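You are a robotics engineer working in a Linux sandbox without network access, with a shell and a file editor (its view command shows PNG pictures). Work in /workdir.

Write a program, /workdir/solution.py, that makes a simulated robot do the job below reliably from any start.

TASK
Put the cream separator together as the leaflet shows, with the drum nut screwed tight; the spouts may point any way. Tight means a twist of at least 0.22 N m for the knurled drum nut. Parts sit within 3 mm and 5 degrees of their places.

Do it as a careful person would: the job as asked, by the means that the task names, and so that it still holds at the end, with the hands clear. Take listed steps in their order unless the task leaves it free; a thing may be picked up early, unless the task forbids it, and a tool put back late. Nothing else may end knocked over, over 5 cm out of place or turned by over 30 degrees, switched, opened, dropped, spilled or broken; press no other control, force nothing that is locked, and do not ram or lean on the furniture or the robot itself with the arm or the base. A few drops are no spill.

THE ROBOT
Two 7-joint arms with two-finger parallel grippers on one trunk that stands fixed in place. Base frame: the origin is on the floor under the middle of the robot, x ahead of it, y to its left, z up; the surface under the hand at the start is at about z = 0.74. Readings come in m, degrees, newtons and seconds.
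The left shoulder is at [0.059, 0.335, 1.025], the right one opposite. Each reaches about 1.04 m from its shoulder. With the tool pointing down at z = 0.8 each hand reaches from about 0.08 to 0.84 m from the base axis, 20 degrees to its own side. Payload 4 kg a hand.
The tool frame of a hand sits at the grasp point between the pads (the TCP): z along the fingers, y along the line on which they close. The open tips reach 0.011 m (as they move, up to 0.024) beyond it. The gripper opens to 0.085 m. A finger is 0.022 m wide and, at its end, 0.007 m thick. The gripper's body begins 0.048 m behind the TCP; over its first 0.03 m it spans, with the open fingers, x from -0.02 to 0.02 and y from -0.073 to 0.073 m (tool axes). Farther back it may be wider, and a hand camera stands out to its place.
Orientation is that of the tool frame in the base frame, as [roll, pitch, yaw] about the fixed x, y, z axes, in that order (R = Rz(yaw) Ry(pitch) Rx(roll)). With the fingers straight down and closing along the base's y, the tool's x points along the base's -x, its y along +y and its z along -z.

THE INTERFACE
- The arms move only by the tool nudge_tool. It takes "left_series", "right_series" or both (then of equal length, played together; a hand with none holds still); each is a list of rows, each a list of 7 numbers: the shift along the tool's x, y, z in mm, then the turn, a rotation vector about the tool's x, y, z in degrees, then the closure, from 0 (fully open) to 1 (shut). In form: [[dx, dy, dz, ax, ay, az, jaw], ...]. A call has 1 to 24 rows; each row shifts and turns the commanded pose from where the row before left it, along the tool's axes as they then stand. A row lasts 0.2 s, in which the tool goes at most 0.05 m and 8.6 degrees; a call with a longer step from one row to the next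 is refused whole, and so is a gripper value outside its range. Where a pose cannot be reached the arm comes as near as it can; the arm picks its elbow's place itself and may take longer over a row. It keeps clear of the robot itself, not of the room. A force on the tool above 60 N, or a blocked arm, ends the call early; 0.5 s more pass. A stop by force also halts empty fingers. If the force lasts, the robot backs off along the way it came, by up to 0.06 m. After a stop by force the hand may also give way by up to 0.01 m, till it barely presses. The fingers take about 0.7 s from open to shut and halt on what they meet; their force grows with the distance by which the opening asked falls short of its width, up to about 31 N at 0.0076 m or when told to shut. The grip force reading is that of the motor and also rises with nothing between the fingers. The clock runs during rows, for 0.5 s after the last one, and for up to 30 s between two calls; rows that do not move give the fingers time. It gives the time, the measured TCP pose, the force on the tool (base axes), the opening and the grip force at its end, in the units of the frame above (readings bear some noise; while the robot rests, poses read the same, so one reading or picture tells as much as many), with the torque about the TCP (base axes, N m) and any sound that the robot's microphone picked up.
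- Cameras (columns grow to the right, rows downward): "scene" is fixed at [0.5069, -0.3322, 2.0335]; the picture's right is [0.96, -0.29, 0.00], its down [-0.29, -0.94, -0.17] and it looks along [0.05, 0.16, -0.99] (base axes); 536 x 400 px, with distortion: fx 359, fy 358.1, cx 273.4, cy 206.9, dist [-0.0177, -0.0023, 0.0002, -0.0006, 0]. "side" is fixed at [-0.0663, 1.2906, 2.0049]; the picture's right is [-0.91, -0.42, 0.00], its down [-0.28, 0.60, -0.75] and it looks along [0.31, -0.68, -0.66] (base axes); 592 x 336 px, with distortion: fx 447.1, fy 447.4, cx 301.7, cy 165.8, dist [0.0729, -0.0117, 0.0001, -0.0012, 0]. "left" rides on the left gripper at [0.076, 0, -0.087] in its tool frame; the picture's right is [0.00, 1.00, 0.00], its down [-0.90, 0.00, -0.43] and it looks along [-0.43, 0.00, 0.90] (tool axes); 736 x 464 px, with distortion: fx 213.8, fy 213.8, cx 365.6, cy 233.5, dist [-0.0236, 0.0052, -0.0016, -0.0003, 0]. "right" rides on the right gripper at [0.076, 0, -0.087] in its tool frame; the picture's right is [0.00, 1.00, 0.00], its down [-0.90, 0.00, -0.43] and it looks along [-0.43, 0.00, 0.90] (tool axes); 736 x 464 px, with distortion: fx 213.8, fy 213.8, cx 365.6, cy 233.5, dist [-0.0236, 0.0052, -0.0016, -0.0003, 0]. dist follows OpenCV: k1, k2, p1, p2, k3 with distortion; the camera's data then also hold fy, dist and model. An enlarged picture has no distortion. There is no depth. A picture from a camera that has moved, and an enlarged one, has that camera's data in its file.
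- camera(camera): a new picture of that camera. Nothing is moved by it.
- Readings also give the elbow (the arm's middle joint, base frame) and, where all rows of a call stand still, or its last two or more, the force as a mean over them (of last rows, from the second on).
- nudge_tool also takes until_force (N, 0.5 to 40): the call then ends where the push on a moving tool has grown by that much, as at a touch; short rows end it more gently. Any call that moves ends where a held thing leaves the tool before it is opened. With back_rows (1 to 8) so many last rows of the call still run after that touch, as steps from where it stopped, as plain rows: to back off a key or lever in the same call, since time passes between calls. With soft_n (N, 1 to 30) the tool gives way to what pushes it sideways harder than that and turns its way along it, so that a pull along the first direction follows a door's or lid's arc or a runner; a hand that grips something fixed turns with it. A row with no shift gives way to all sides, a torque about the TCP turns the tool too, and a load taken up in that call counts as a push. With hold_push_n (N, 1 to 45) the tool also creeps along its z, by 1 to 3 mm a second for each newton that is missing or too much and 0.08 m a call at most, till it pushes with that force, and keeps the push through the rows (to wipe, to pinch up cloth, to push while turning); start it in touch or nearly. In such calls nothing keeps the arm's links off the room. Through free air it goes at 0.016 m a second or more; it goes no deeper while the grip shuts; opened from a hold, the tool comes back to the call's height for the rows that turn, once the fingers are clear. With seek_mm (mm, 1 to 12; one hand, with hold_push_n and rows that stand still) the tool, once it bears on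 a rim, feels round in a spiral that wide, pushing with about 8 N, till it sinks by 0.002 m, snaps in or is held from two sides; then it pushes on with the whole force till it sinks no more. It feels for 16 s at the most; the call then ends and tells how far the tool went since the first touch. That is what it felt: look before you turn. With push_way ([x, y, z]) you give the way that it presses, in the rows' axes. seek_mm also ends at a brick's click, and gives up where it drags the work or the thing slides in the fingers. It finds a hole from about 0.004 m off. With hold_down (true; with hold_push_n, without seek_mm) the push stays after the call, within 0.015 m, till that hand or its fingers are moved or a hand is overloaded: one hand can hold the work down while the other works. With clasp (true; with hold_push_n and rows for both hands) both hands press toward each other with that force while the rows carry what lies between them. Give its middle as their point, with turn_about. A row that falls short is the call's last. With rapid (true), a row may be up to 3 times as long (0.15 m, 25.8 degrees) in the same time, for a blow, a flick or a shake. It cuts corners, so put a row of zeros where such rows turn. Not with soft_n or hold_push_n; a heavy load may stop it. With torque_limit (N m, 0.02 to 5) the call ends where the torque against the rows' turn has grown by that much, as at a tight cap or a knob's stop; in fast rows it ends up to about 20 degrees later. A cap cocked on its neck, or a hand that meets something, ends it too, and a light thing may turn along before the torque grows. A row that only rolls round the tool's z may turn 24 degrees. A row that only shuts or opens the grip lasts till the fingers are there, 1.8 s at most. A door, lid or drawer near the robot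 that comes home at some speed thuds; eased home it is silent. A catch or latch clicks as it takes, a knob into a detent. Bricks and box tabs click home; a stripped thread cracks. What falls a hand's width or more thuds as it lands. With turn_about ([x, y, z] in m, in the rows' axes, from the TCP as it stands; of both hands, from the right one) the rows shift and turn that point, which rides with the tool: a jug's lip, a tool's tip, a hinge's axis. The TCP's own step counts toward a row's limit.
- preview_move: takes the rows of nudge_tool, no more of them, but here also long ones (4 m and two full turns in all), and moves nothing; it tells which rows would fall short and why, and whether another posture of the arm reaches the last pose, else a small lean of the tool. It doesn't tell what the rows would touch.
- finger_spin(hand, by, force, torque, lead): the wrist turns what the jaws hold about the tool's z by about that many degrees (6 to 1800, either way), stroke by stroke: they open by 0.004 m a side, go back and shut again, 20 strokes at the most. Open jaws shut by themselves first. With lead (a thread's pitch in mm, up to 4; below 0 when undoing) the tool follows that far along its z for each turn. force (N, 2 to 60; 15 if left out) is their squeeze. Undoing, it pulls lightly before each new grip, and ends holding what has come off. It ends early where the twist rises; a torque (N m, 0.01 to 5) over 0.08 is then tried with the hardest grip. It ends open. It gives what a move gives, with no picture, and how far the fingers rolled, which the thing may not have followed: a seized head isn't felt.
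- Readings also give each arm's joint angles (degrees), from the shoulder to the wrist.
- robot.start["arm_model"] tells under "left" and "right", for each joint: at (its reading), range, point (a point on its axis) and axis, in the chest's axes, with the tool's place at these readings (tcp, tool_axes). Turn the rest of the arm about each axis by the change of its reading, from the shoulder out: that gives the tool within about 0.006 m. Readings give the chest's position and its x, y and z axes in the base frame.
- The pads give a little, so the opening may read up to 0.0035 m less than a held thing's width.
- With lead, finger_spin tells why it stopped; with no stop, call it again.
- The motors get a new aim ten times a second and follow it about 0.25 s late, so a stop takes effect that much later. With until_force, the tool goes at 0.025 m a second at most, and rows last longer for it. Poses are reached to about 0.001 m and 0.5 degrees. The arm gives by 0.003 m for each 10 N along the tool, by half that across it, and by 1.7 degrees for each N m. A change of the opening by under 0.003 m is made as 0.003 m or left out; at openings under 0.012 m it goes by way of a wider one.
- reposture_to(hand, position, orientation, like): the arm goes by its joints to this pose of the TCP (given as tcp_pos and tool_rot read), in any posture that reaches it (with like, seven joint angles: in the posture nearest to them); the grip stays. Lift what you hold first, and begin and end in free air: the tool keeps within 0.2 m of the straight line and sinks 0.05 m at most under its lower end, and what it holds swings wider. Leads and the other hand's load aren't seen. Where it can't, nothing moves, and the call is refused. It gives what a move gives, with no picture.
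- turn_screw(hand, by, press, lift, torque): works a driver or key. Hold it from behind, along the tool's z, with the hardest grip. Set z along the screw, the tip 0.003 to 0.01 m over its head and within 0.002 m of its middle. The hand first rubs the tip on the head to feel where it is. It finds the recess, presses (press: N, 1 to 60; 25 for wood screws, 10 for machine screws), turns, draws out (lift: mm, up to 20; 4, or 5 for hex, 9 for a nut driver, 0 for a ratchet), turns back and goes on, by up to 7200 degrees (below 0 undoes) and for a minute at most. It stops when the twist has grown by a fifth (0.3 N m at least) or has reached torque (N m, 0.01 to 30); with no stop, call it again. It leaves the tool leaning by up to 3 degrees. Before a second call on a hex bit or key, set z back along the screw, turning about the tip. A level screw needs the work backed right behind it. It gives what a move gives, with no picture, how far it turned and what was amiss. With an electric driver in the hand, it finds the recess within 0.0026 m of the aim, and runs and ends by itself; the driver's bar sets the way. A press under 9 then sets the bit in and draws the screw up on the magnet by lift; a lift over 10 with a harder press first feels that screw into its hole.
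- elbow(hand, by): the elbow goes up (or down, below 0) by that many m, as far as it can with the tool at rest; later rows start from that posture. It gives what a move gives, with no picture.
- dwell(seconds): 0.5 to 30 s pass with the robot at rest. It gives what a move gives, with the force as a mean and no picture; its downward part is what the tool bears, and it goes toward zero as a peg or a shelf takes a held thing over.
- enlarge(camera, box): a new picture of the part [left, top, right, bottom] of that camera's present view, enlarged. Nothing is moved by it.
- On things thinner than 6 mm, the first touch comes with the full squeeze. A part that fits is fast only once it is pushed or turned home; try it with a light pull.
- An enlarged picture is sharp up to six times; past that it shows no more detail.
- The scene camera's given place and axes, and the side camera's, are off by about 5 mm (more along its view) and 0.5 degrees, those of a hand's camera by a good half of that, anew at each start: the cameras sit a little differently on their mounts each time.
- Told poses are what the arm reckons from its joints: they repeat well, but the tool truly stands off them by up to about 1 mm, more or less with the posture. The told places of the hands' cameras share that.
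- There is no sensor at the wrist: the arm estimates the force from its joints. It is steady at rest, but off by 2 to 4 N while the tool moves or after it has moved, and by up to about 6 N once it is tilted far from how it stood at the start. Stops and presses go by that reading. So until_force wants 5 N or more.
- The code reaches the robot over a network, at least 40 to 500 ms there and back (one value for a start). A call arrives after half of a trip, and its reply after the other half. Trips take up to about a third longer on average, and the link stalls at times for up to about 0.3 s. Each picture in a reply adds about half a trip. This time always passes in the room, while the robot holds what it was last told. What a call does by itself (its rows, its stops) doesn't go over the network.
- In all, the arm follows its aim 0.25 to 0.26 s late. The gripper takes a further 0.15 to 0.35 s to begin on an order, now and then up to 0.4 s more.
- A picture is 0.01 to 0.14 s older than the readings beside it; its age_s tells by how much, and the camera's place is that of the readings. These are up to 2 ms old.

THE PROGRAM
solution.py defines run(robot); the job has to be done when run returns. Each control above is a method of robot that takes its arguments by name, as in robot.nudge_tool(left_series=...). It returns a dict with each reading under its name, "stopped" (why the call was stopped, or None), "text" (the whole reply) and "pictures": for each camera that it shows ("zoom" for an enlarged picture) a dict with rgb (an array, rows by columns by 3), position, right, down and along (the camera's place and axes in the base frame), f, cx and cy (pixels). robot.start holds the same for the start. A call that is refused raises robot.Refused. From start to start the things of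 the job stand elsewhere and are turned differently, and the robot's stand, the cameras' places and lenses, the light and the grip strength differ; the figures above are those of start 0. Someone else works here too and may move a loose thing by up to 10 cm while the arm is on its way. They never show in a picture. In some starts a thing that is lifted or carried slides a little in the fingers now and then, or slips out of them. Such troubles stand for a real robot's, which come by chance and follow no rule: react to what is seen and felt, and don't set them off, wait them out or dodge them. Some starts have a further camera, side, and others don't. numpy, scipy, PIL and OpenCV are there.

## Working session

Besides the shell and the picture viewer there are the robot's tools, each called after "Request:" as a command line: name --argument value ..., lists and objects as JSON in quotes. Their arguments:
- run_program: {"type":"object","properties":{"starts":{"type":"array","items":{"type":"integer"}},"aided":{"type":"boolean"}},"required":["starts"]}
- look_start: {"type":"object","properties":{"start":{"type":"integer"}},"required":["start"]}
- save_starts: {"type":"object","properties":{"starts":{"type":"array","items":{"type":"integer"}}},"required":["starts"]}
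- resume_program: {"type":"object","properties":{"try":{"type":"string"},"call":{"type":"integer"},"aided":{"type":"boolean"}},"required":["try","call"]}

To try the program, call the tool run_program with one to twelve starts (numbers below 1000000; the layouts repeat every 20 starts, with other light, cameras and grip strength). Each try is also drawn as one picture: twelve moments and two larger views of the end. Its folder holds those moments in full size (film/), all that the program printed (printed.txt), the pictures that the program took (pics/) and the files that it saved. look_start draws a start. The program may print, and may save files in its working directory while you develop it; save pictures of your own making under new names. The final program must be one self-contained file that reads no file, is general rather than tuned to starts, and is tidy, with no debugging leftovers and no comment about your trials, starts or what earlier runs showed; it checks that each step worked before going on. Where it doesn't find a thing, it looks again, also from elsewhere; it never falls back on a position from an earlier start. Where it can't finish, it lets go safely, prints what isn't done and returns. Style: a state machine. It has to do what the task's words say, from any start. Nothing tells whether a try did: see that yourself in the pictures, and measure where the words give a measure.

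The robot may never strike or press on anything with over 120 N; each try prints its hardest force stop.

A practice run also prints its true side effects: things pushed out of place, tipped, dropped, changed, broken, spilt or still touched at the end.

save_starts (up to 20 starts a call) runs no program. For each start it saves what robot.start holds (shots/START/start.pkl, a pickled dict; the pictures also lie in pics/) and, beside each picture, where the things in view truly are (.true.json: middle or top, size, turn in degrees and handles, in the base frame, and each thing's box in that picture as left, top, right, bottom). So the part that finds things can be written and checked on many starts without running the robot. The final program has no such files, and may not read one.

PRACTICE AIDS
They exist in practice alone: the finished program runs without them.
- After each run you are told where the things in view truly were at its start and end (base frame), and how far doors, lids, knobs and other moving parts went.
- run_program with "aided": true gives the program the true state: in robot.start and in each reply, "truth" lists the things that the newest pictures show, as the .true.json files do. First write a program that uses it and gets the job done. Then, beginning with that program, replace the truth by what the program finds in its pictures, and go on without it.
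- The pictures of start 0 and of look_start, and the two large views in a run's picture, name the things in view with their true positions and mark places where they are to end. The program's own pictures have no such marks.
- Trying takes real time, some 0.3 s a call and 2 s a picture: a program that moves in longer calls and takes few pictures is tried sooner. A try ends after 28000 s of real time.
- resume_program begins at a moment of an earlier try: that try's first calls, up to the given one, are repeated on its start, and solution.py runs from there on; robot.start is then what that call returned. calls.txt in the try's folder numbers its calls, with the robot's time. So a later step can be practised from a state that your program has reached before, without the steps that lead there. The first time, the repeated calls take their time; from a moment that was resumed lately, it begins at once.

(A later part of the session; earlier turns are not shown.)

```bash
cd /workdir && ls; ls src dev backup runs | head -150; wc -l src/*; cp -r src backup/src_e
```

```text
backup
dev
pics
runs
shots
solution.py
src
start0
backup:
src_a
src_b
src_c
src_d

dev:
V_blue.pkl
V_chamber.pkl
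V_dbase.pkl
V_disc.pkl
V_dist.pkl
V_hood.pkl
V_motor.pkl
V_white.pkl
V_yellow.pkl
a.txt
alltruth.py
b.txt
build.py
c10l.npy
c10r.npy
cal1.py
cal2.py
cam.py
ed.py
env.py
hooks.py
lib0.py
m1.png
m2.png
meas.py
mont.py
o.png
o1.png
o2.png
rz.py
rz2.py
rz3.py
s.sh
show.py
show2.py
side.py
t1.py
t10.py
t11.py
t12.py
t13.py
t14.py
t15.py
t16.py
t17.py
t2.py
t20.py
t21.py
t22.py
t23.py
t3.py
t30.py
t31.py
t4.py
t5.py
t6.py
t7.py
t8.py
t9.py
v.sh
x_drop.py
x_dropA.py
x_dropB.py
x_expand.py
x_flat.py
x_pinch.py
x_roll.py
x_screw.py
x_shed.py
x_under.py

runs:
002_start10
003_start10
004_start10
005_start10
006_start10
007_start18
007_start2
008_start20
008_start21
008_start23
008_start24
008_start28
008_start35
009_start10
010_start10
011_start10
012_start10
013_start10
014_start10
015_start10
016_start10
017_start10
018_start10
019_start40
019_start41
019_start42
019_start43
019_start44
019_start45
019_start46
019_start47
019_start48
019_start49
020_start51
020_start52
020_start53
020_start54
020_start55
020_start56
020_start57
020_start58
020_start59
021_start10
022_start10
023_start60
023_start61
023_start62
023_start63
023_start64
023_start65
023_start66
023_start67
023_start68
023_start69
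023_start70
023_start71
024_start67
025_start67
026_start67
027_start66
028_start66
029_start60
030_start62
031_start62
032_start67
033_start72
033_start73
033_start74
033_start75
033_start76
033_start77
    80 src/10_geom.py
   211 src/15_shapes.py
   233 src/20_arm.py
   202 src/30_vision.py
   335 src/35_find.py
   403 src/40_plan.py
   761 src/50_job.py
  2225 total
```

```bash
cd /workdir && cat src/50_job.py
```

```text
# ---------------------------------------------------------------- the job

# Camera place, heading and lean of each view of the table.
SURVEY = {
    "left": [(0.5, 0.25, 1.21, 0, 0), (0.62, 0.2, 1.21, 0, 25), (0.5, 0.22, 1.08, -70, 5),
             (0.46, 0.28, 1.08, 60, 5)],
    "right": [(0.5, -0.52, 1.21, 0, 0), (0.62, -0.52, 1.21, 0, 25), (0.62, -0.15, 1.21, 0, 25),
              (0.5, -0.15, 1.21, 0, 0), (0.52, -0.2, 1.12, 75, 5), (0.52, -0.3, 1.12, -60, 5)],
}
PITCH = 2 * MM
TIGHT, TWIST_NOISE = 0.25, 0.1  # N m
MIDDLE = np.array([0.5, -0.1, TABLE])
PATIENCE = 14


class State(Enum):
    SURVEY = auto()
    CHOOSE = auto()
    TAKE = auto()
    LIFT = auto()
    CARRY = auto()
    FIT = auto()
    SCREW = auto()
    CHECK = auto()
    RECOVER = auto()
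    SEARCH = auto()
    SET_DOWN = auto()
    HAND_OVER = auto()
    LAY = auto()
    FINISH = auto()
    END = auto()


def camera_pose(x, y, z, heading, lean):
    axes = attitude(heading, lean)
    return np.array([x, y, z]) - axes @ CAMERA_PLACE, axes


def surroundings(things, margin=0.008):
    """Points round the visible edges of things, for a picture that takes them all in."""
    points = np.vstack([thing.to_base(thing.shape.probe) for thing in things])
    return np.vstack([points + offset for offset in margin * level(np.arange(0.0, 360.0, 90.0))])


class Job:
    """The state machine: each state is a method that returns the next state."""

    def __init__(self, robot):
        self.robot, self.readings = robot, dict(robot.start)
        self.arms = [Arm(robot, self.readings, side) for side in HANDS]
        self.stack, self.loose, self.fixed = [], [], []
        self.walls = FIELD[1, 0], FIELD[0, 1]
        self.part = self.move = None
        self.tried, self.dismissed = [], []
        self.lost_at, self.stack_lost = MIDDLE, False
        self.setbacks, self.trouble = 0, "too many tries"

    def run(self, state=State.SURVEY):
        while state is not State.END:
            try:
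                state = getattr(self, state.name.lower())()
            except (Trouble, self.robot.Refused) as trouble:
                self.setbacks, self.trouble, state = self.setbacks + 1, str(trouble), State.RECOVER
            if self.setbacks > PATIENCE and state is not State.END:
                state = State.FINISH

    # ---- what is known of the table

    def things(self, without=()):
        return [t for t in (*self.stack, *self.loose, *self.fixed) if t not in without]

    def terrain(self, without=(), hand=None):
        return Terrain(self.things(without), self.walls, hand)

    def other(self, arm):
        return self.arms[arm is self.arms[0]]

    def near(self, thing, without=()):
        """The things that may hide a part of this one."""
        return [t for t in self.things([thing, *without]) if apart(t, thing) < 0.22 and len(t.shape.circles)]

    def seat(self, shape=None):
        """Where the foot of a part, or of the next, belongs: on the axis of the part that guides it."""
        shape, height = STEPS[ORDER.index(shape) if shape else len(self.stack)]
        guide = self.stack[-1]
        if shape in (DISC, PARTING_CONE):
            guide = self.stack[ORDER.index(DISTRIBUTOR)]
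        elif shape in (HOOD, NUT):
            guide = self.stack[ORDER.index(DRUM_BASE)]
        elif shape is SKIM_SPOUT:
            guide = self.stack[0]
        elif shape is BOWL:
            guide = self.stack[ORDER.index(CHAMBER)]
        return np.array([*guide.place[:2], TABLE + height * MM])

    def stack_top(self):
        return max(thing.place[2] + thing.shape.height for thing in self.stack)

    def shift_stack(self, shift):
        for thing in self.stack:
            thing.place[:2] += shift[:2]

    def missing(self):
        """The shapes of which not all are known."""
        known = [thing.shape for thing in self.things()] + [arm.load.shape for arm in self.arms if arm.load]
        return [shape for shape in dict.fromkeys(ORDER) if known.count(shape) < ORDER.count(shape)]

    def rim(self):
        """The highest wide part of the separator."""
        return max(self.stack, key=lambda thing: (thing.shape.radius > 0.06, thing.place[2]))

    def forget(self, thing):
        self.lost_at = thing.middle
        self.loose = [other for other in self.loose if other is not thing]

    # ---- moving

    def rest_pose(self, arm):
        return np.array([0.33, 0.5 * arm.outward, 1.13]), attitude(30 * arm.outward, 0)

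    def follow_route(self, arm, place, axes, step=0.045):
        """Takes the tool over a pose by a clear way; it ends as low as is clear of everything."""
        other = self.other(arm)
        terrain = self.terrain(hand=posed(other.body(other.load), other.place, other.axes))
        way = (arm, terrain, (arm.place, arm.axes), (place, axes), arm.load)
        waypoints = route(*way) or route(*way, margin=6)
        if waypoints is None:
            raise Trouble(f"the {arm.side} arm has no clear way")
        stopped = arm.move(*waypoints, step=step)
        if not stopped and abs(arm.swivel()) > 35:
            arm.call("elbow", hand=arm.side, by=0.2)
        if not stopped and not arm.is_at(*waypoints[-1], 0.004, 2):
            stopped = arm.move(waypoints[-1], step=step)
        if stopped or not arm.is_at(*waypoints[-1], 0.006, 3):
            raise Trouble(f"the {arm.side} arm did not get where it was sent: {stopped or 'it fell short'}")

    def parked(self, arm):
        return arm.is_at(*self.rest_pose(arm), 0.05, 30)

    def park(self, arm):
        if not self.parked(arm):
            self.follow_route(arm, *self.rest_pose(arm))
        if arm.flipped:
            arm.repose(*self.rest_pose(arm))

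    def travel(self, arm, place, axes, step=0.045):
        """Follows a route, after the other hand has made room."""
        self.park(self.other(arm))
        if arm.flipped:
            self.park(arm)
        self.follow_route(arm, place, axes, step)

    def feel_down(self, arm, place, axes, force=8.0, slow=0.012, way=UP):
        """Lines the tool up over a pose and lowers it there; tells whether a touch ended that."""
        height = (arm.place[2] - place[2]) / way[2]
        lined = (place + max(height - 0.002, 0) * way, axes)
        close = (place + np.clip(height - 0.002, 0, slow) * way, axes)
        poses = [*line((arm.place, arm.axes), lined, 0.003, 1.0), *line(lined, close, 0.02),
                 *line(close, (place, axes), 0.002)]
        return arm.play(arm.rows(poses), until_force=force) is not None

    def rise(self, arm, height, step=0.02):
        way = UP if arm.load or not self.move else self.move.grip.way(arm.axes)
        stopped = arm.move((arm.place + height * way, arm.axes), step=step)
        if stopped:
            raise Trouble(f"the {arm.side} hand was stopped as it rose: {stopped}")

    # ---- states

    def survey(self):
        """Looks the table over, finds all things, and learns how the hand cameras sit."""
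        left, right = self.arms
        right.repose(*self.rest_pose(right))
        left.repose(*camera_pose(*SURVEY["left"][0]))
        plans = []
        for arm in self.arms:
            for pose in SURVEY[arm.side]:
                self.travel(arm, *camera_pose(*pose))
                plans.append(Plan(arm.look()))
            arm.wood = wood_tint([plan for plan in plans if plan.view.arm is arm])
        shapes = [shape for shape in dict.fromkeys([*ORDER, STAND]) if shape is not TAP]
        groups = sort_out([seen for plan in plans for shape in shapes for seen in sight_round_things(
            plan, shape, [PEG_SHELF if shape in (DISC, PARTING_CONE) else 0.0])])
        for arm in self.arms:
            calibrate(arm, groups)
        groups += sort_out([seen for plan in plans for seen in sight_taps(plan.view)])
        for group in groups:
            self.enter(group)
        self.fixed += drying_board([thing for thing in self.loose if thing.shape in (DISC, PARTING_CONE)])
        leaflet = next(filter(None, (sight_leaflet(plan.view) for plan in plans[1:])), None)
        if leaflet:
            self.fixed.append(leaflet)
        cloud = np.vstack([thing.to_base(thing.shape.probe) for thing in self.things()])
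        self.walls = (cloud[:, 0].max() + 0.02, cloud[:, 1].min() - 0.05)
        return State.SEARCH if self.missing() else State.CHOOSE

    def enter(self, group):
        """Notes the thing of a group of sightings."""
        seen, shape = group[0], group[0].thing.shape
        thing = seen.thing
        if shape is not TAP:
            start = Thing(shape, [*thing.place[:2], seen.height])
            thing = Sighting(seen.view, [start], [], spread(4, 4)).thing
        if shape in (SKIM_SPOUT, CREAM_SPOUT):
            thing = max((with_nozzle_found(s.view, s.thing) for s in group), key=lambda pair: pair[1])[0]
            thing.place = np.array([*thing.place[:2], seen.height])
        {MOTOR: self.stack, STAND: self.fixed}.get(shape, self.loose).append(thing)

    def choose(self):
        """Picks the next part, and the hand and the grip for it."""
        if len(self.stack) == len(STEPS):
            return State.FINISH
        if not self.stack:
            return State.SEARCH
        shape = ORDER[len(self.stack)]
        if shape is BOWL and TAP not in self.missing() and self.setbacks < 4:
            # A tap that the seated bowl would put out of reach is moved beforehand.
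            self.part = next(thing for thing in self.loose if thing.shape is TAP)
            self.move = self.best_move(self.part)
            if self.move and self.move.spot:
                return State.TAKE
        parts = [thing for thing in self.loose if thing.shape is shape]
        if not parts:
            return State.SEARCH
        for part in sorted(parts, key=lambda part: (bool(self.peg_at(part)), apart(part, self.stack[0]))):
            self.part, self.move = part, self.best_move(part) or self.best_rescue(part)
            if self.move:
                return State.TAKE
        self.forget(self.part)
        self.dismissed.append(self.part)
        raise Trouble(f"no hand can bring the {shape.name} to its place")

    def peg_at(self, thing):
        return next((peg for peg in self.fixed if peg.shape is PEG and apart(peg, thing) < 0.012), None)

    def terrain_round(self, part):
        """The terrain for taking a part, in which only its nozzle is in the way."""
        nozzle = [Thing(NOZZLES[part.shape], part.place, part.axes)] if part.shape in NOZZLES else []
        return Terrain([*self.things([part]), *nozzle], self.walls)

    def preferred(self, moves, part):
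        """Moves in the order of their costs, to which a change of hands and a grip that has failed add."""
        moves = cheapest(moves)
        for move in moves:
            axes = holding(part, move.load)[1]
            move.cost += 0.4 * self.parked(move.arm) + 1.5 * sum(
                arm is move.arm and np.linalg.norm(turn_vector(axes.T @ failed)) < 12 for arm, failed in self.tried)
        return cheapest(moves)

    def best_move(self, part):
        """The least awkward move of a part to its seat for which the arm also finds its way."""
        now = self.terrain_round(part)
        if part.shape is TAP:
            others = [thing for thing in self.things([part]) if thing.shape is not BOWL]
            then, goal = Terrain([*others, Thing(BOWL, self.seat(BOWL))], self.walls), self.seat(TAP)
            moves = list(tap_moves(self.arms, part, goal, (now, then)))
        else:
            then, goal = self.terrain([part]), self.seat()
            moves = [move for arm in self.arms
                     for move in seating_moves(arm, part, goal, (now, then), self.stack_top())]
        for move in self.preferred(moves, part)[:8]:
            load, (place, axes) = move.load, holding(part, move.load)
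            end = holding(move.spot, load) if move.spot else (goal - move.put @ load.place, move.put)
            if route(move.arm, now if move.spot else then, (place + 0.012 * UP, axes), end, load):
                return move
        return None

    def stands(self, part):
        """Where a part can be left upright and then be taken in the usual way."""
        shape, terrain, spots = part.shape, self.terrain([part]), []
        for place in sorted(free_places(shape, terrain), key=lambda place: np.linalg.norm(place - MIDDLE)):
            spot = Thing(shape, place)
            if len(spots) < 8 and all(apart(spot, other) > 0.07 for _, other in spots):
                moves = cheapest(move for arm in self.arms for move in seating_moves(
                    arm, spot, self.seat(shape), (terrain, terrain), self.stack_top()))
                if moves or shape is DISC:
                    spots.append((moves[0].cost if moves else 2 * HANDOVER, spot))
        if shape is DISC:
            # A disc can be gripped by its rim only on a peg.
            taken = [self.peg_at(thing) for thing in self.loose if thing is not part]
            spots += [(0.0, Thing(DISC, peg.place + PEG_SHELF * UP))
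                      for peg in self.fixed if peg.shape is PEG and peg not in taken]
        return Stands(spots, terrain)

    def best_ending(self, arm, grip, load, start, stands):
        """The best move that leaves a load standing, or passes it to the other hand for that."""
        moves, taker = [stands.move(arm, grip, load)], self.other(arm)
        if moves[0].cost > HANDOVER:
            moves += handovers(arm, taker, grip, load, stands)
        for move in cheapest(moves)[:8]:
            end = holding(move.spot, load)
            if move.onward:
                place, axes = holding(move.spot, move.onward.load)
                terrain = self.terrain([self.part], posed(arm.body(load), *end))
                if not route(taker, terrain, self.rest_pose(taker), (place - RETREAT * axes[:, 2], axes), None):
                    continue
            if route(arm, stands.terrain, start, end, load):
                return move
        return None

    def best_rescue(self, part):
        """The best way to pick up a part that has to be stood upright before it can be seated."""
        if part.shape is TAP:
            return None
        terrain, stands = self.terrain_round(part), self.stands(part)
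        moves = self.preferred((move for arm in self.arms for move in pick_ups(arm, part, terrain)), part)[:30]
        for move in moves:
            move.cost += min(stands.move(move.arm, move.grip, move.load).cost, HANDOVER)
        for move in cheapest(moves)[:10]:
            place, axes = holding(part, move.load)
            if self.best_ending(move.arm, move.grip, move.load, (place + 0.012 * UP, axes), stands):
                return move
        return None

    def see_part(self, arm, doubt):
        """Measures the part where it rests, to within `doubt` mm."""
        part, view = self.part, arm.look(surroundings([self.part]))
        seen = sight_resting(view, part, self.near(part), doubt)
        seen.thing.place[2] = part.place[2]
< truncated lines 320-490 >
..."
        rim = self.rim()
        top = ring(rim.shape.circles[0, 0] + 0.005, rim.shape.height, 24)[0]
        if arm.load.shape is TAP:
            top = ring(0.03, 0.02, 12)[0]
        view = arm.look(np.vstack([surroundings([arm.held], 0.005), rim.to_base(top)]))
        self.check_load(arm, view, doubt)
        stack = Sighting(view, self.stack, [arm.held], doubt * spread(2.5, 2.5, 0.5))
        if stack.shown > 25:
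            if stack.support < 0.5:
                self.lost_at, self.stack_lost = rim.middle, True
                raise Trouble("the separator is not where it was")
            self.shift_stack(stack.thing.place - self.stack[0].place)

    def gap(self, arm):
        """How far the load is over its seat."""
        return arm.held.place[2] - self.seat()[2]

    def fit(self):
        """Lines the part up, lowers it onto its seat by touch, and lets it go."""
        arm, grip, shape = self.move.arm, self.move.grip, self.part.shape
        self.measure(arm, 1.5)
        place, axes = self.seated_pose(arm, arm.axes)
        entry = place + (grip.entry + 0.004) * UP
        entry[2] = min(entry[2], arm.place[2] - 0.003)
        if self.feel_down(arm, entry, axes, slow=0.0):
            raise Trouble(f"the {shape.name} met something over its seat")
        self.measure(arm, 0.7)
        place, axes = self.seated_pose(arm, arm.axes)
        rise = self.least_rise(arm, place, axes)
        self.lower(arm, place + (rise if grip.drop else -0.005) * UP, axes, rise)
        if shape is NUT:
            return State.SCREW
        if self.gap(arm) > rise + 1.5 * MM:
            self.work_in(arm, rise)
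        self.part = Thing(shape, self.seat(), arm.held.axes)
        arm.let_go(grip.loose)
        return State.CHECK

    def lower(self, arm, place, axes, rise):
        """Lowers the load; friction on its way down the spindle is pushed through."""
        for force in (8.0, 11.0, 14.0):
            self.feel_down(arm, place, axes, force, 0.0 if self.move.grip.drop else 0.016)
            if not rise + 0.014 < self.gap(arm) < self.move.grip.entry - 0.006:
                return

    def work_in(self, arm, rise):
        """Turns a part that rests too high to and fro under a light push, till it sinks."""
        self.measure(arm, 0.7)
        if self.gap(arm) < rise + 1.5 * MM:
            return
        if self.gap(arm) > rise + 0.011:
            raise Trouble(f"the {self.part.shape.name} does not go onto its seat")
        start, steps = arm.place[2], max(self.move.grip.sweep // 7, 1)
        push = min(self.gap(arm) - rise, 0.005)
        arm.move((arm.place - 0.005 * UP, arm.axes), step=0.002)
        for angle in [7.5] * steps + [-7.5] * 2 * steps + [7.5] * steps:
            if start - arm.place[2] > 0.75 * push:
                break
            rotation, centre = turn(angle * UP), self.seat()
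            end = centre + rotation @ (arm.place - centre), rotation @ arm.axes
            arm.play(arm.rows(line((arm.place, arm.axes), end, angle=2.6)))
        arm.move((arm.place + 0.004 * UP, arm.axes), step=0.002)
        self.feel_down(arm, arm.place - (self.gap(arm) + 0.008) * UP, arm.axes, 10.0, 0.02)
        self.measure(arm, 0.7)
        if self.gap(arm) > rise + 2 * MM:
            raise Trouble(f"the {self.part.shape.name} sticks {self.gap(arm) / MM:.0f} mm over its seat")

    def screw(self):
        """Runs the nut down stroke by stroke, and tightens it."""
        arm, grip = self.move.arm, self.move.grip
        load, nut, self.lost_at = arm.load, arm.held, self.seat()
        upright, nut.axes = self.seated_pose(arm, arm.axes)[1], np.eye(3)
        arm.load, seat = None, self.seat()[2]

        def poses(angles, heights):
            axes = turn(angles[:, None] * UP) @ upright
            feet = self.seat() + np.maximum(heights - seat, 0)[..., None] * UP
            return feet - axes @ load.place, axes

        def turn_to(end, pitch=0.0, push=0.0, **options):
            start = wrap(tool_heading(arm.axes) - tool_heading(upright))
            angles = np.linspace(start, end, int(abs(end - start) / 7.8) + 2)[1:]
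            heights = nut.place[2] - push + pitch * (angles - start) / 360
            stopped = arm.play(arm.rows(zip(*poses(angles, heights))), **options)
            nut.place[2] += pitch * (wrap(tool_heading(arm.axes) - tool_heading(upright)) - start) / 360
            nut.place[2] = max(nut.place[2], seat)
            return stopped

        angles = np.arange(-90.0, 91.0, 5.0)
        barred = angles[np.isinf(burden(arm, self.terrain(), *poses(angles, np.array(seat)),
                                        (grip.loose,) * 2, 0.02, 0.002)[0])]
        last = min(barred[barred < 0].max(initial=-95) + 10, -30)
        first = last + max((barred[barred > 0].min(initial=95) - 10 - last) // 30 * 30, 60)
        stopped, idle = turn_to(last, PITCH, MM, torque_limit=0.3), [0.0]
        for _ in range(int(3600 / (first - last))):
            arm.grip(grip.loose)
            seen = Sighting(arm.look(surroundings([nut], 0.012)), [nut], self.stack, spread(1, 1, 1.5))
            if seen.support < 0.5 or apart(seen.thing, self.stack[ORDER.index(DRUM_BASE)]) > 0.003:
                raise Trouble("the drum nut is not on the spindle")
            stalled = seen.thing.place[2] - nut.place[2] > 0.25 * MM or nut.place[2] <= seat
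            nut.place = seen.thing.place
            turn_to(first)
            idle.append(arm.read("torque")[2])
            arm.grip(grip.closed)
            if not grip.fits(arm.width):
                raise Trouble(f"the grip on the drum nut reads {arm.width:.4f} m")
            if (stopped or stalled) and nut.place[2] < seat + 1.2 * MM and self.tighten(arm, np.mean(idle)):
                self.part = Thing(NUT, self.seat())
                arm.grip(grip.loose)
                return State.CHECK
            stopped = turn_to(last, PITCH, MM * (nut.place[2] > seat + 0.01), torque_limit=0.3)
        self.loose.append(nut)
        raise Trouble("the drum nut does not come tight")

    def tighten(self, arm, idle):
        """Turns the nut on in small steps; tells whether it has taken a twist that makes it tight."""
        centre, twists, widths = self.seat(), [], []
        turns = turn(np.arange(-2.0, -44.0, -2.0)[:, None] * UP)
        for row in arm.rows(zip(centre + turns @ (arm.place - centre), turns @ arm.axes)):
            arm.play([row])
            twists.insert(0, arm.read("torque")[2] - idle)
            widths.append(arm.width)
            counts = np.arange(1, len(twists) + 1)
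            if (np.cumsum(twists) / counts - 2.5 * TWIST_NOISE / np.sqrt(counts) > TIGHT)[1:].any():
                return True
        # Pads that were prised apart by the knurl have given all the twist that they can.
        prised = (widths - np.minimum.accumulate(widths)).max() > MM
        return prised and np.convolve(twists, np.ones(3) / 3, "valid").max() > TIGHT + TWIST_NOISE / 2

    def check(self):
        """Lifts the hand clear and looks whether the part sits as it should."""
        arm, part = self.move.arm, self.part
        self.rise(arm, 0.035)
        view = arm.look(surroundings([part], 0.04))
        below = Sighting(view, self.stack, [part], spread(1.5, 1.5, 0.5))
        if below.support > 0.5 and below.count > 25:
            self.shift_stack(below.thing.place - self.stack[0].place)
        part.place = self.seat()
        seen = Sighting(view, [part], self.stack, spread(1.5, 1.5, 3, 2, 2), part.middle)
        error = seen.thing.middle - part.middle
        if seen.support < 0.5 or error[2] < -2.5 * MM:
            self.lost_at = part.middle
            raise Trouble(f"the {part.shape.name} is not seen on its seat")
        if np.linalg.norm(error) > 2.8 * MM or seen.thing.tilt > 4:
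            self.loose.append(seen.thing)
            raise Trouble(f"the {part.shape.name} does not sit as it should")
        part.place[:2] = seen.thing.to_base(part.shape.height * UP)[:2]
        part.axes = swing(part.axes[:, 2], UP) @ part.axes
        self.stack.append(part)
        self.setbacks, self.tried, self.dismissed = 0, [], []
        return State.CHOOSE

    def look_at(self, target, side, distance, points=None):
        """A view of a place, by the free hand that gets it best from about that side."""
        options, terrain = [], self.terrain()
        for arm, lean in product([arm for arm in self.arms if not arm.load], (0, 15, 30, 45)):
            axes = attitude(HEADINGS, lean)
            places = target - np.clip(1.2 - target[2], 0.18, distance) * axes[..., 2] - axes @ CAMERA_PLACE
            cost = burden(arm, terrain, places, axes, (arm.opening,) * 2, 0.02, 0.12)[0] / 4
            cost += lean / 30 + abs(wrap(HEADINGS - side)) / 90 + self.parked(arm) / 2
            options.append((cost.min(), arm, (places[cost.argmin()], axes[cost.argmin()])))
        for cost, arm, pose in sorted(options, key=lambda option: option[0]):
            if np.isfinite(cost) and route(arm, terrain, (arm.place, arm.axes), pose, None):
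                self.travel(arm, *pose)
                return arm.look(points)
        return None

    def review(self, view):
        """Brings what is known up to date with a wide view."""
        eye = view.camera()[0]
        for thing in list(self.loose):
            seen = Sighting(view, [thing], self.near(thing), spread(3, 3, 1))
            if seen.shown > 0.55 * len(thing.shape.edges(thing.to_own(eye))[0]) and seen.support < 0.45:
                self.forget(thing)
        if self.stack_lost and eye[2] > self.stack_top() + 0.06:
            rim = self.rim()
            for place in Plan(view, rim.place[2]).round_things(rim.shape, 0.0, 3):
                moved = [Thing(t.shape, t.place + place - rim.place, t.axes) for t in self.stack]
                seen = Sighting(view, moved, [], spread(3, 3, 1))
                if self.stack_lost and seen.support > 0.68 and seen.count > 60:
                    self.shift_stack(seen.thing.place - self.stack[0].place)
                    self.stack_lost = False
        for shape in self.missing():
            if shape is TAP:
                for group in sort_out(sight_taps(view, self.stack))[:1]:
                    self.enter(group)
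            else:
                for group in sort_out(sight_anyhow(view, shape, self.things(), self.terrain()), 1)[:2]:
                    if shape in self.missing() and group[0].support > 0.57:
                        self.examine(view, group[0].thing)

    def examine(self, first, guess):
        """Looks closely, from another side, at what a first view seemed to show, and notes it."""
        side = tool_heading(first.told_axes.T @ CAMERA_AXES)
        view = self.look_at(guess.middle, side - np.copysign(70, wrap(side)), 0.19 + guess.shape.radius,
                            surroundings([guess], 0.045))
        best = (0.0, None)
        for seen in sight_anyhow(view, guess.shape, self.things(), self.terrain())[:8] if view else ():
            thing = seen.thing
            again = Sighting(first, [thing], self.near(thing), spread(1.5, 1.5, 1.5))
            if seen.support + again.support > 1.25 and again.weakest > 0.4 and all(
                    np.linalg.norm(thing.place - other.place) > 0.01 for other in self.dismissed):
                best = max(best, (merit(seen) + merit(again), thing), key=lambda pair: pair[0])
        if best[1]:
            thing = right_way_round(view, best[1])
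            if thing.shape in NOZZLES:
                thing = max((with_nozzle_found(v, thing) for v in (first, view)), key=lambda pair: pair[1])[0]
            (self.stack if thing.shape is MOTOR else self.loose).append(thing)

    def search(self):
        """Looks for what is missing: round the place where it was lost, then all over the table."""
        far = 0.31 + max((shape.radius for shape in self.missing()), default=MOTOR.radius)
        lookouts = [(np.array([x, y, TABLE]), far) for x in (0.3, 0.52, 0.74) for y in np.arange(-0.58, 0.4, 0.22)]
        lookouts += [(motor.to_base(MOTOR.height * UP), far - 0.12) for motor in self.stack[:1] * 3]
        lookouts.sort(key=lambda lookout: np.linalg.norm((lookout[0] - self.lost_at)[:2]))
        for number, (target, distance) in enumerate([(self.lost_at, far)] * 2 + lookouts):
            view = self.look_at(target, (0, 70, -70)[(number + self.setbacks // 2) % 3], distance)
            if view:
                self.review(view)
            if not (self.missing() or self.stack_lost):
                break
        else:
            self.setbacks, self.dismissed = self.setbacks + 2, []
        if self.stack_lost or not self.stack:
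            raise Trouble("the separator is not to be found")
        if any(arm.load for arm in self.arms):
            return State.LIFT
        if ORDER[len(self.stack)] not in [thing.shape for thing in self.loose]:
            raise Trouble(f"the {ORDER[len(self.stack)].name} is not to be found")
        return State.CHOOSE

    def recover(self):
        """Gets the hand clear after a trouble, and decides where the job is taken up again."""
        if self.move:
            arm, shape = self.move.arm, self.part.shape
            if arm.load and not self.see_load(arm, arm.look(surroundings([arm.held], 0.02)), 1.5):
                held, arm.load = arm.held, None
                self.lost_at = np.array([*held.place[:2], TABLE])
                if apart(held, self.stack[0]) < 0.03 and shape is ORDER[len(self.stack)]:
                    # It may well have fallen onto its seat.
                    self.part = Thing(shape, self.seat(), held.axes if shape in NOZZLES else None)
                    arm.grip(self.move.grip.loose)
                    return State.CHECK
            if not arm.load:
                arm.grip(max(arm.opening, self.move.grip.loose))
            elif self.setbacks % 4 == 3 and shape is not TAP:
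                # This grip keeps failing, so the part is set down and taken anew.
                self.move.put = None
            with suppress(Trouble):
                self.rise(arm, 0.03, step=0.01)
        if self.stack_lost or self.missing() and not any(arm.load for arm in self.arms):
            return State.SEARCH
        return State.LIFT if any(arm.load for arm in self.arms) else State.CHOOSE

    def finish(self):
        """Lets go of what is still held, takes the hands away, and tells what is not done."""
        for arm in self.arms:
            with suppress(Trouble, self.robot.Refused):
                if arm.load:
                    self.put_away(arm)
        for arm in self.arms:
            with suppress(Trouble, self.robot.Refused):
                self.park(arm)
        if len(self.stack) < len(STEPS):
            names = dict.fromkeys(shape.name for shape in ORDER[len(self.stack):])
            print(f"Not put together: {', '.join(names)}. Last trouble: {self.trouble}.")
        return State.END


def run(robot):
    Job(robot).run()
```

```bash
cd /workdir && sed -n 315,495p src/50_job.py
```

```text
    def see_part(self, arm, doubt):
        """Measures the part where it rests, to within `doubt` mm."""
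        part, view = self.part, arm.look(surroundings([self.part]))
        seen = sight_resting(view, part, self.near(part), doubt)
        seen.thing.place[2] = part.place[2]
        if part.shape is not TAP and part.tilt > 0.1 and seen.support < 0.85:
            seen = Sighting(view, [part], self.near(part), doubt * spread(1, 1, 1, 1, 1), part.middle, part.axes)
        if seen.support < 0.55 or seen.count * seen.support < 14:
            self.forget(part)
            if part.tilt > 4:
                self.dismissed.append(part)
            raise Trouble(f"the {part.shape.name} is not where it was")
        thing = right_way_round(view, seen.thing)
        part.place, part.axes = thing.place, thing.axes
        if thing is not seen.thing:
            raise Trouble(f"the {part.shape.name} lies the other way round")

    def take(self):
        """Goes to the part, measures it on the way down, and grips it."""
        arm, part, load, grip = self.move.arm, self.part, self.move.load, self.move.grip
        arm.opening = grip.opening
        place, axes = holding(part, load)
        self.travel(arm, place + 0.03 * UP, axes)
        self.see_part(arm, 4)
        self.tried.append((arm, axes))
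        for height in (0.0,) if self.move.put is not None else (0.015, 0.0):
            place, axes = holding(part, load)
            way = grip.way(axes)
            if self.feel_down(arm, place + height * way, axes, slow=0.015 if grip.SLANT else 0.0, way=way):
                raise Trouble(f"the fingers met something on their way to the {part.shape.name}")
            self.see_part(arm, 2)
        place, axes = holding(part, load)
        if abs((place - arm.place) @ axes[:, 1]) > 0.7 * MM or not arm.is_at(place, axes, 1.5 * MM, 2):
            arm.move((place, axes))
        load = part.seen_from(arm.place, arm.axes)
        arm.grip(grip.closed)
        if not grip.fits(arm.width):
            raise Trouble(f"the grip on the {part.shape.name} reads {arm.width:.4f} m")
        arm.load = grip.settled(load)
        self.loose.remove(part)
        return State.LIFT

    def lift(self):
        """Lifts the part off what it rests on, and sends it on its way."""
        move, arm, shape = self.move, self.move.arm, self.part.shape
        threaded = apart(arm.held, self.stack[0]) < 0.01
        if shape is NUT and threaded and arm.held.tilt < 4 and self.gap(arm) < 0.009:
            return State.SCREW
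        self.rise(arm, max(0.012, threaded * (GRIPS[shape].entry + 0.012 - self.gap(arm))), step=0.004)
        if not move.grip.fits(arm.width):
            raise Trouble(f"the {shape.name} did not come up with the hand")
        if move.put is not None:
            return State.CARRY
        return State.LAY if shape is TAP else State.SET_DOWN

    def seated_pose(self, arm, axes):
        """The tool's pose, turned about as `axes`, at which the load stands upright on its seat."""
        axes = swing(axes @ arm.load.axes[:, 2], UP) @ axes
        return self.seat() - axes @ arm.load.place, axes

    def carry(self):
        """Brings the part over the separator."""
        arm = self.move.arm
        place, axes = self.seated_pose(arm, self.move.put)
        if self.part.shape is BOWL:
            # Over its seat the bowl hides the separator, so that is measured from beside it.
            aside = np.array([*self.seat()[:2], place[2]])
            if arm.ease(aside + 0.03 * UP, axes) > 0:
                self.travel(arm, aside, axes, step=0.03)
                self.measure(arm, 1.5)
                place, axes = self.seated_pose(arm, self.move.put)
        self.travel(arm, place, axes, step=0.03)
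        return State.FIT

    def set_down(self):
        """Measures how a part hangs in the fingers, and decides how it is stood upright."""
        arm = self.move.arm
        self.rise(arm, 0.02, step=0.01)
        self.check_load(arm, arm.look(surroundings([arm.held], 0.01)), 1.5)
        move = self.best_ending(arm, self.move.grip, arm.load, (arm.place, arm.axes), self.stands(self.part))
        if not move:
            self.put_away(arm)
            raise Trouble(f"the {self.part.shape.name} cannot be stood upright from this grip")
        self.move = move
        return State.HAND_OVER if move.onward else State.LAY

    def hand_over(self):
        """Holds the part out, and lets the other hand take it."""
        giver, onward = self.move.arm, self.move.onward
        taker, name = onward.arm, self.part.shape.name
        self.travel(giver, *holding(self.move.spot, giver.load), step=0.03)
        part, taker.opening = giver.held, onward.grip.opening
        fingers = Thing(Shape("fingers", boxes=np.vstack(hand_boxes(giver.width)[:2]) / MM), giver.place, giver.axes)
        place, axes = holding(part, onward.load)
        self.follow_route(taker, place - RETREAT * axes[:, 2], axes)
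        try:
            for back, doubt in ((0.03, 4), (0.0, 2), (0.0, 1)):
                seen = Sighting(taker.look(surroundings([part], 0.012)), [part], [fingers],
                                doubt * spread(1, 1, 1, 1, 1), part.middle, part.axes)
                if seen.support < 0.5 or not self.move.grip.fits(giver.width):
                    raise Trouble(f"the {name} is not seen in the {giver.side} hand")
                part = seen.thing
                place, axes = holding(part, onward.load)
                if taker.move((place - back * axes[:, 2], axes), step=0.01, until_force=8.0):
                    raise Trouble(f"the {taker.side} hand met something on its way to the {name}")
            taker.grip(onward.grip.closed)
            if not onward.grip.fits(taker.width):
                raise Trouble(f"the {taker.side} hand's grip on the {name} reads {taker.width:.4f} m")
            giver.load, taker.load = None, part.seen_from(taker.place, taker.axes)
            giver.opening, self.move = self.move.grip.opening, onward
        finally:
            free = giver if taker.load else taker
            free.grip(giver.opening if taker.load else onward.grip.opening)
            free.move((free.place - RETREAT * free.axes[:, 2], free.axes), step=0.01)
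        return State.SET_DOWN

    def lay(self):
        """Lays the part down on its spot."""
        arm, grip, spot = self.move.arm, self.move.grip, self.move.spot
        peg, (place, axes) = self.peg_at(spot), holding(spot, arm.load)
        self.travel(arm, place + 0.07 * bool(peg) * UP, axes, step=0.03)
        view = arm.look(surroundings([arm.held, spot]))
        self.check_load(arm, view, 1)
        if peg:
            seen = sight_resting(view, peg, [arm.held], 1.5)
            if seen.support > 0.55:
                spot.place[:2] = seen.thing.place[:2]
        place, axes = holding(spot, arm.load)
        self.feel_down(arm, place + (self.least_rise(arm, place, axes) - 1.5 * MM) * UP, axes)
        arm.let_go(grip.opening)
        self.loose.append(spot)
        self.setbacks, self.tried = self.setbacks + 1, []
        self.rise(arm, 0.035)
        return State.CHOOSE

    def put_away(self, arm):
        """Lowers a load as it hangs onto the nearest bare part of the table, and lets it go."""
        held, terrain = arm.held, self.terrain()
        shifts = [(place - held.middle) * [1, 1, 0] - (held.lowest - TABLE) * UP
                  for place in free_places(held.shape, terrain)]
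        shifts = [shift for shift in shifts if arm.ease(arm.place + shift, arm.axes) > 0]
        place = arm.place + min(shifts, key=np.linalg.norm, default=(TABLE - held.lowest) * UP)
        with suppress(Trouble):
            self.travel(arm, place, arm.axes, step=0.03)
        self.feel_down(arm, np.array([*arm.place[:2], place[2] - MM]), arm.axes)
        self.lost_at = arm.held.middle
        arm.let_go(self.move.grip.opening)
        self.rise(arm, 0.035)

    def least_rise(self, arm, place, axes):
        """How far over a pose the load has to be let go, for the hand to stay clear."""
        grip = self.move.grip
        rise = burden(arm, self.terrain(), place[None], axes[None], (grip.width + 4 * MM, grip.loose), 0)[1][0]
        return min(rise, grip.drop)

    def see_load(self, arm, view, doubt):
        """Measures the load in the fingers; tells whether it is there."""
        pads = arm.place + (tip_reach(arm.width) - 0.008) * arm.axes[:, 2]
        tries = []
        for wider in (1, 2, 4):
            tries.append(Sighting(view, [arm.held], self.stack, wider * doubt * spread(2, 1 / wider, 2, 2, 3, 2),
                                  pads, arm.axes))
            if tries[-1].support > 0.75:
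                break
        seen = max(tries, key=merit)
        if seen.support < 0.55 or not self.move.grip.fits(arm.width):
            return False
        arm.load = seen.thing.seen_from(arm.place, arm.axes)
        return True

    def check_load(self, arm, view, doubt):
        if not self.see_load(arm, view, doubt):
            raise Trouble(f"the {arm.load.shape.name} is not seen in the fingers")

    def measure(self, arm, doubt):
        """Measures the load in the fingers and the separator under it, in one picture."""
        rim = self.rim()
        top = ring(rim.shape.circles[0, 0] + 0.005, rim.shape.height, 24)[0]
        if arm.load.shape is TAP:
            top = ring(0.03, 0.02, 12)[0]
        view = arm.look(np.vstack([surroundings([arm.held], 0.005), rim.to_base(top)]))
```

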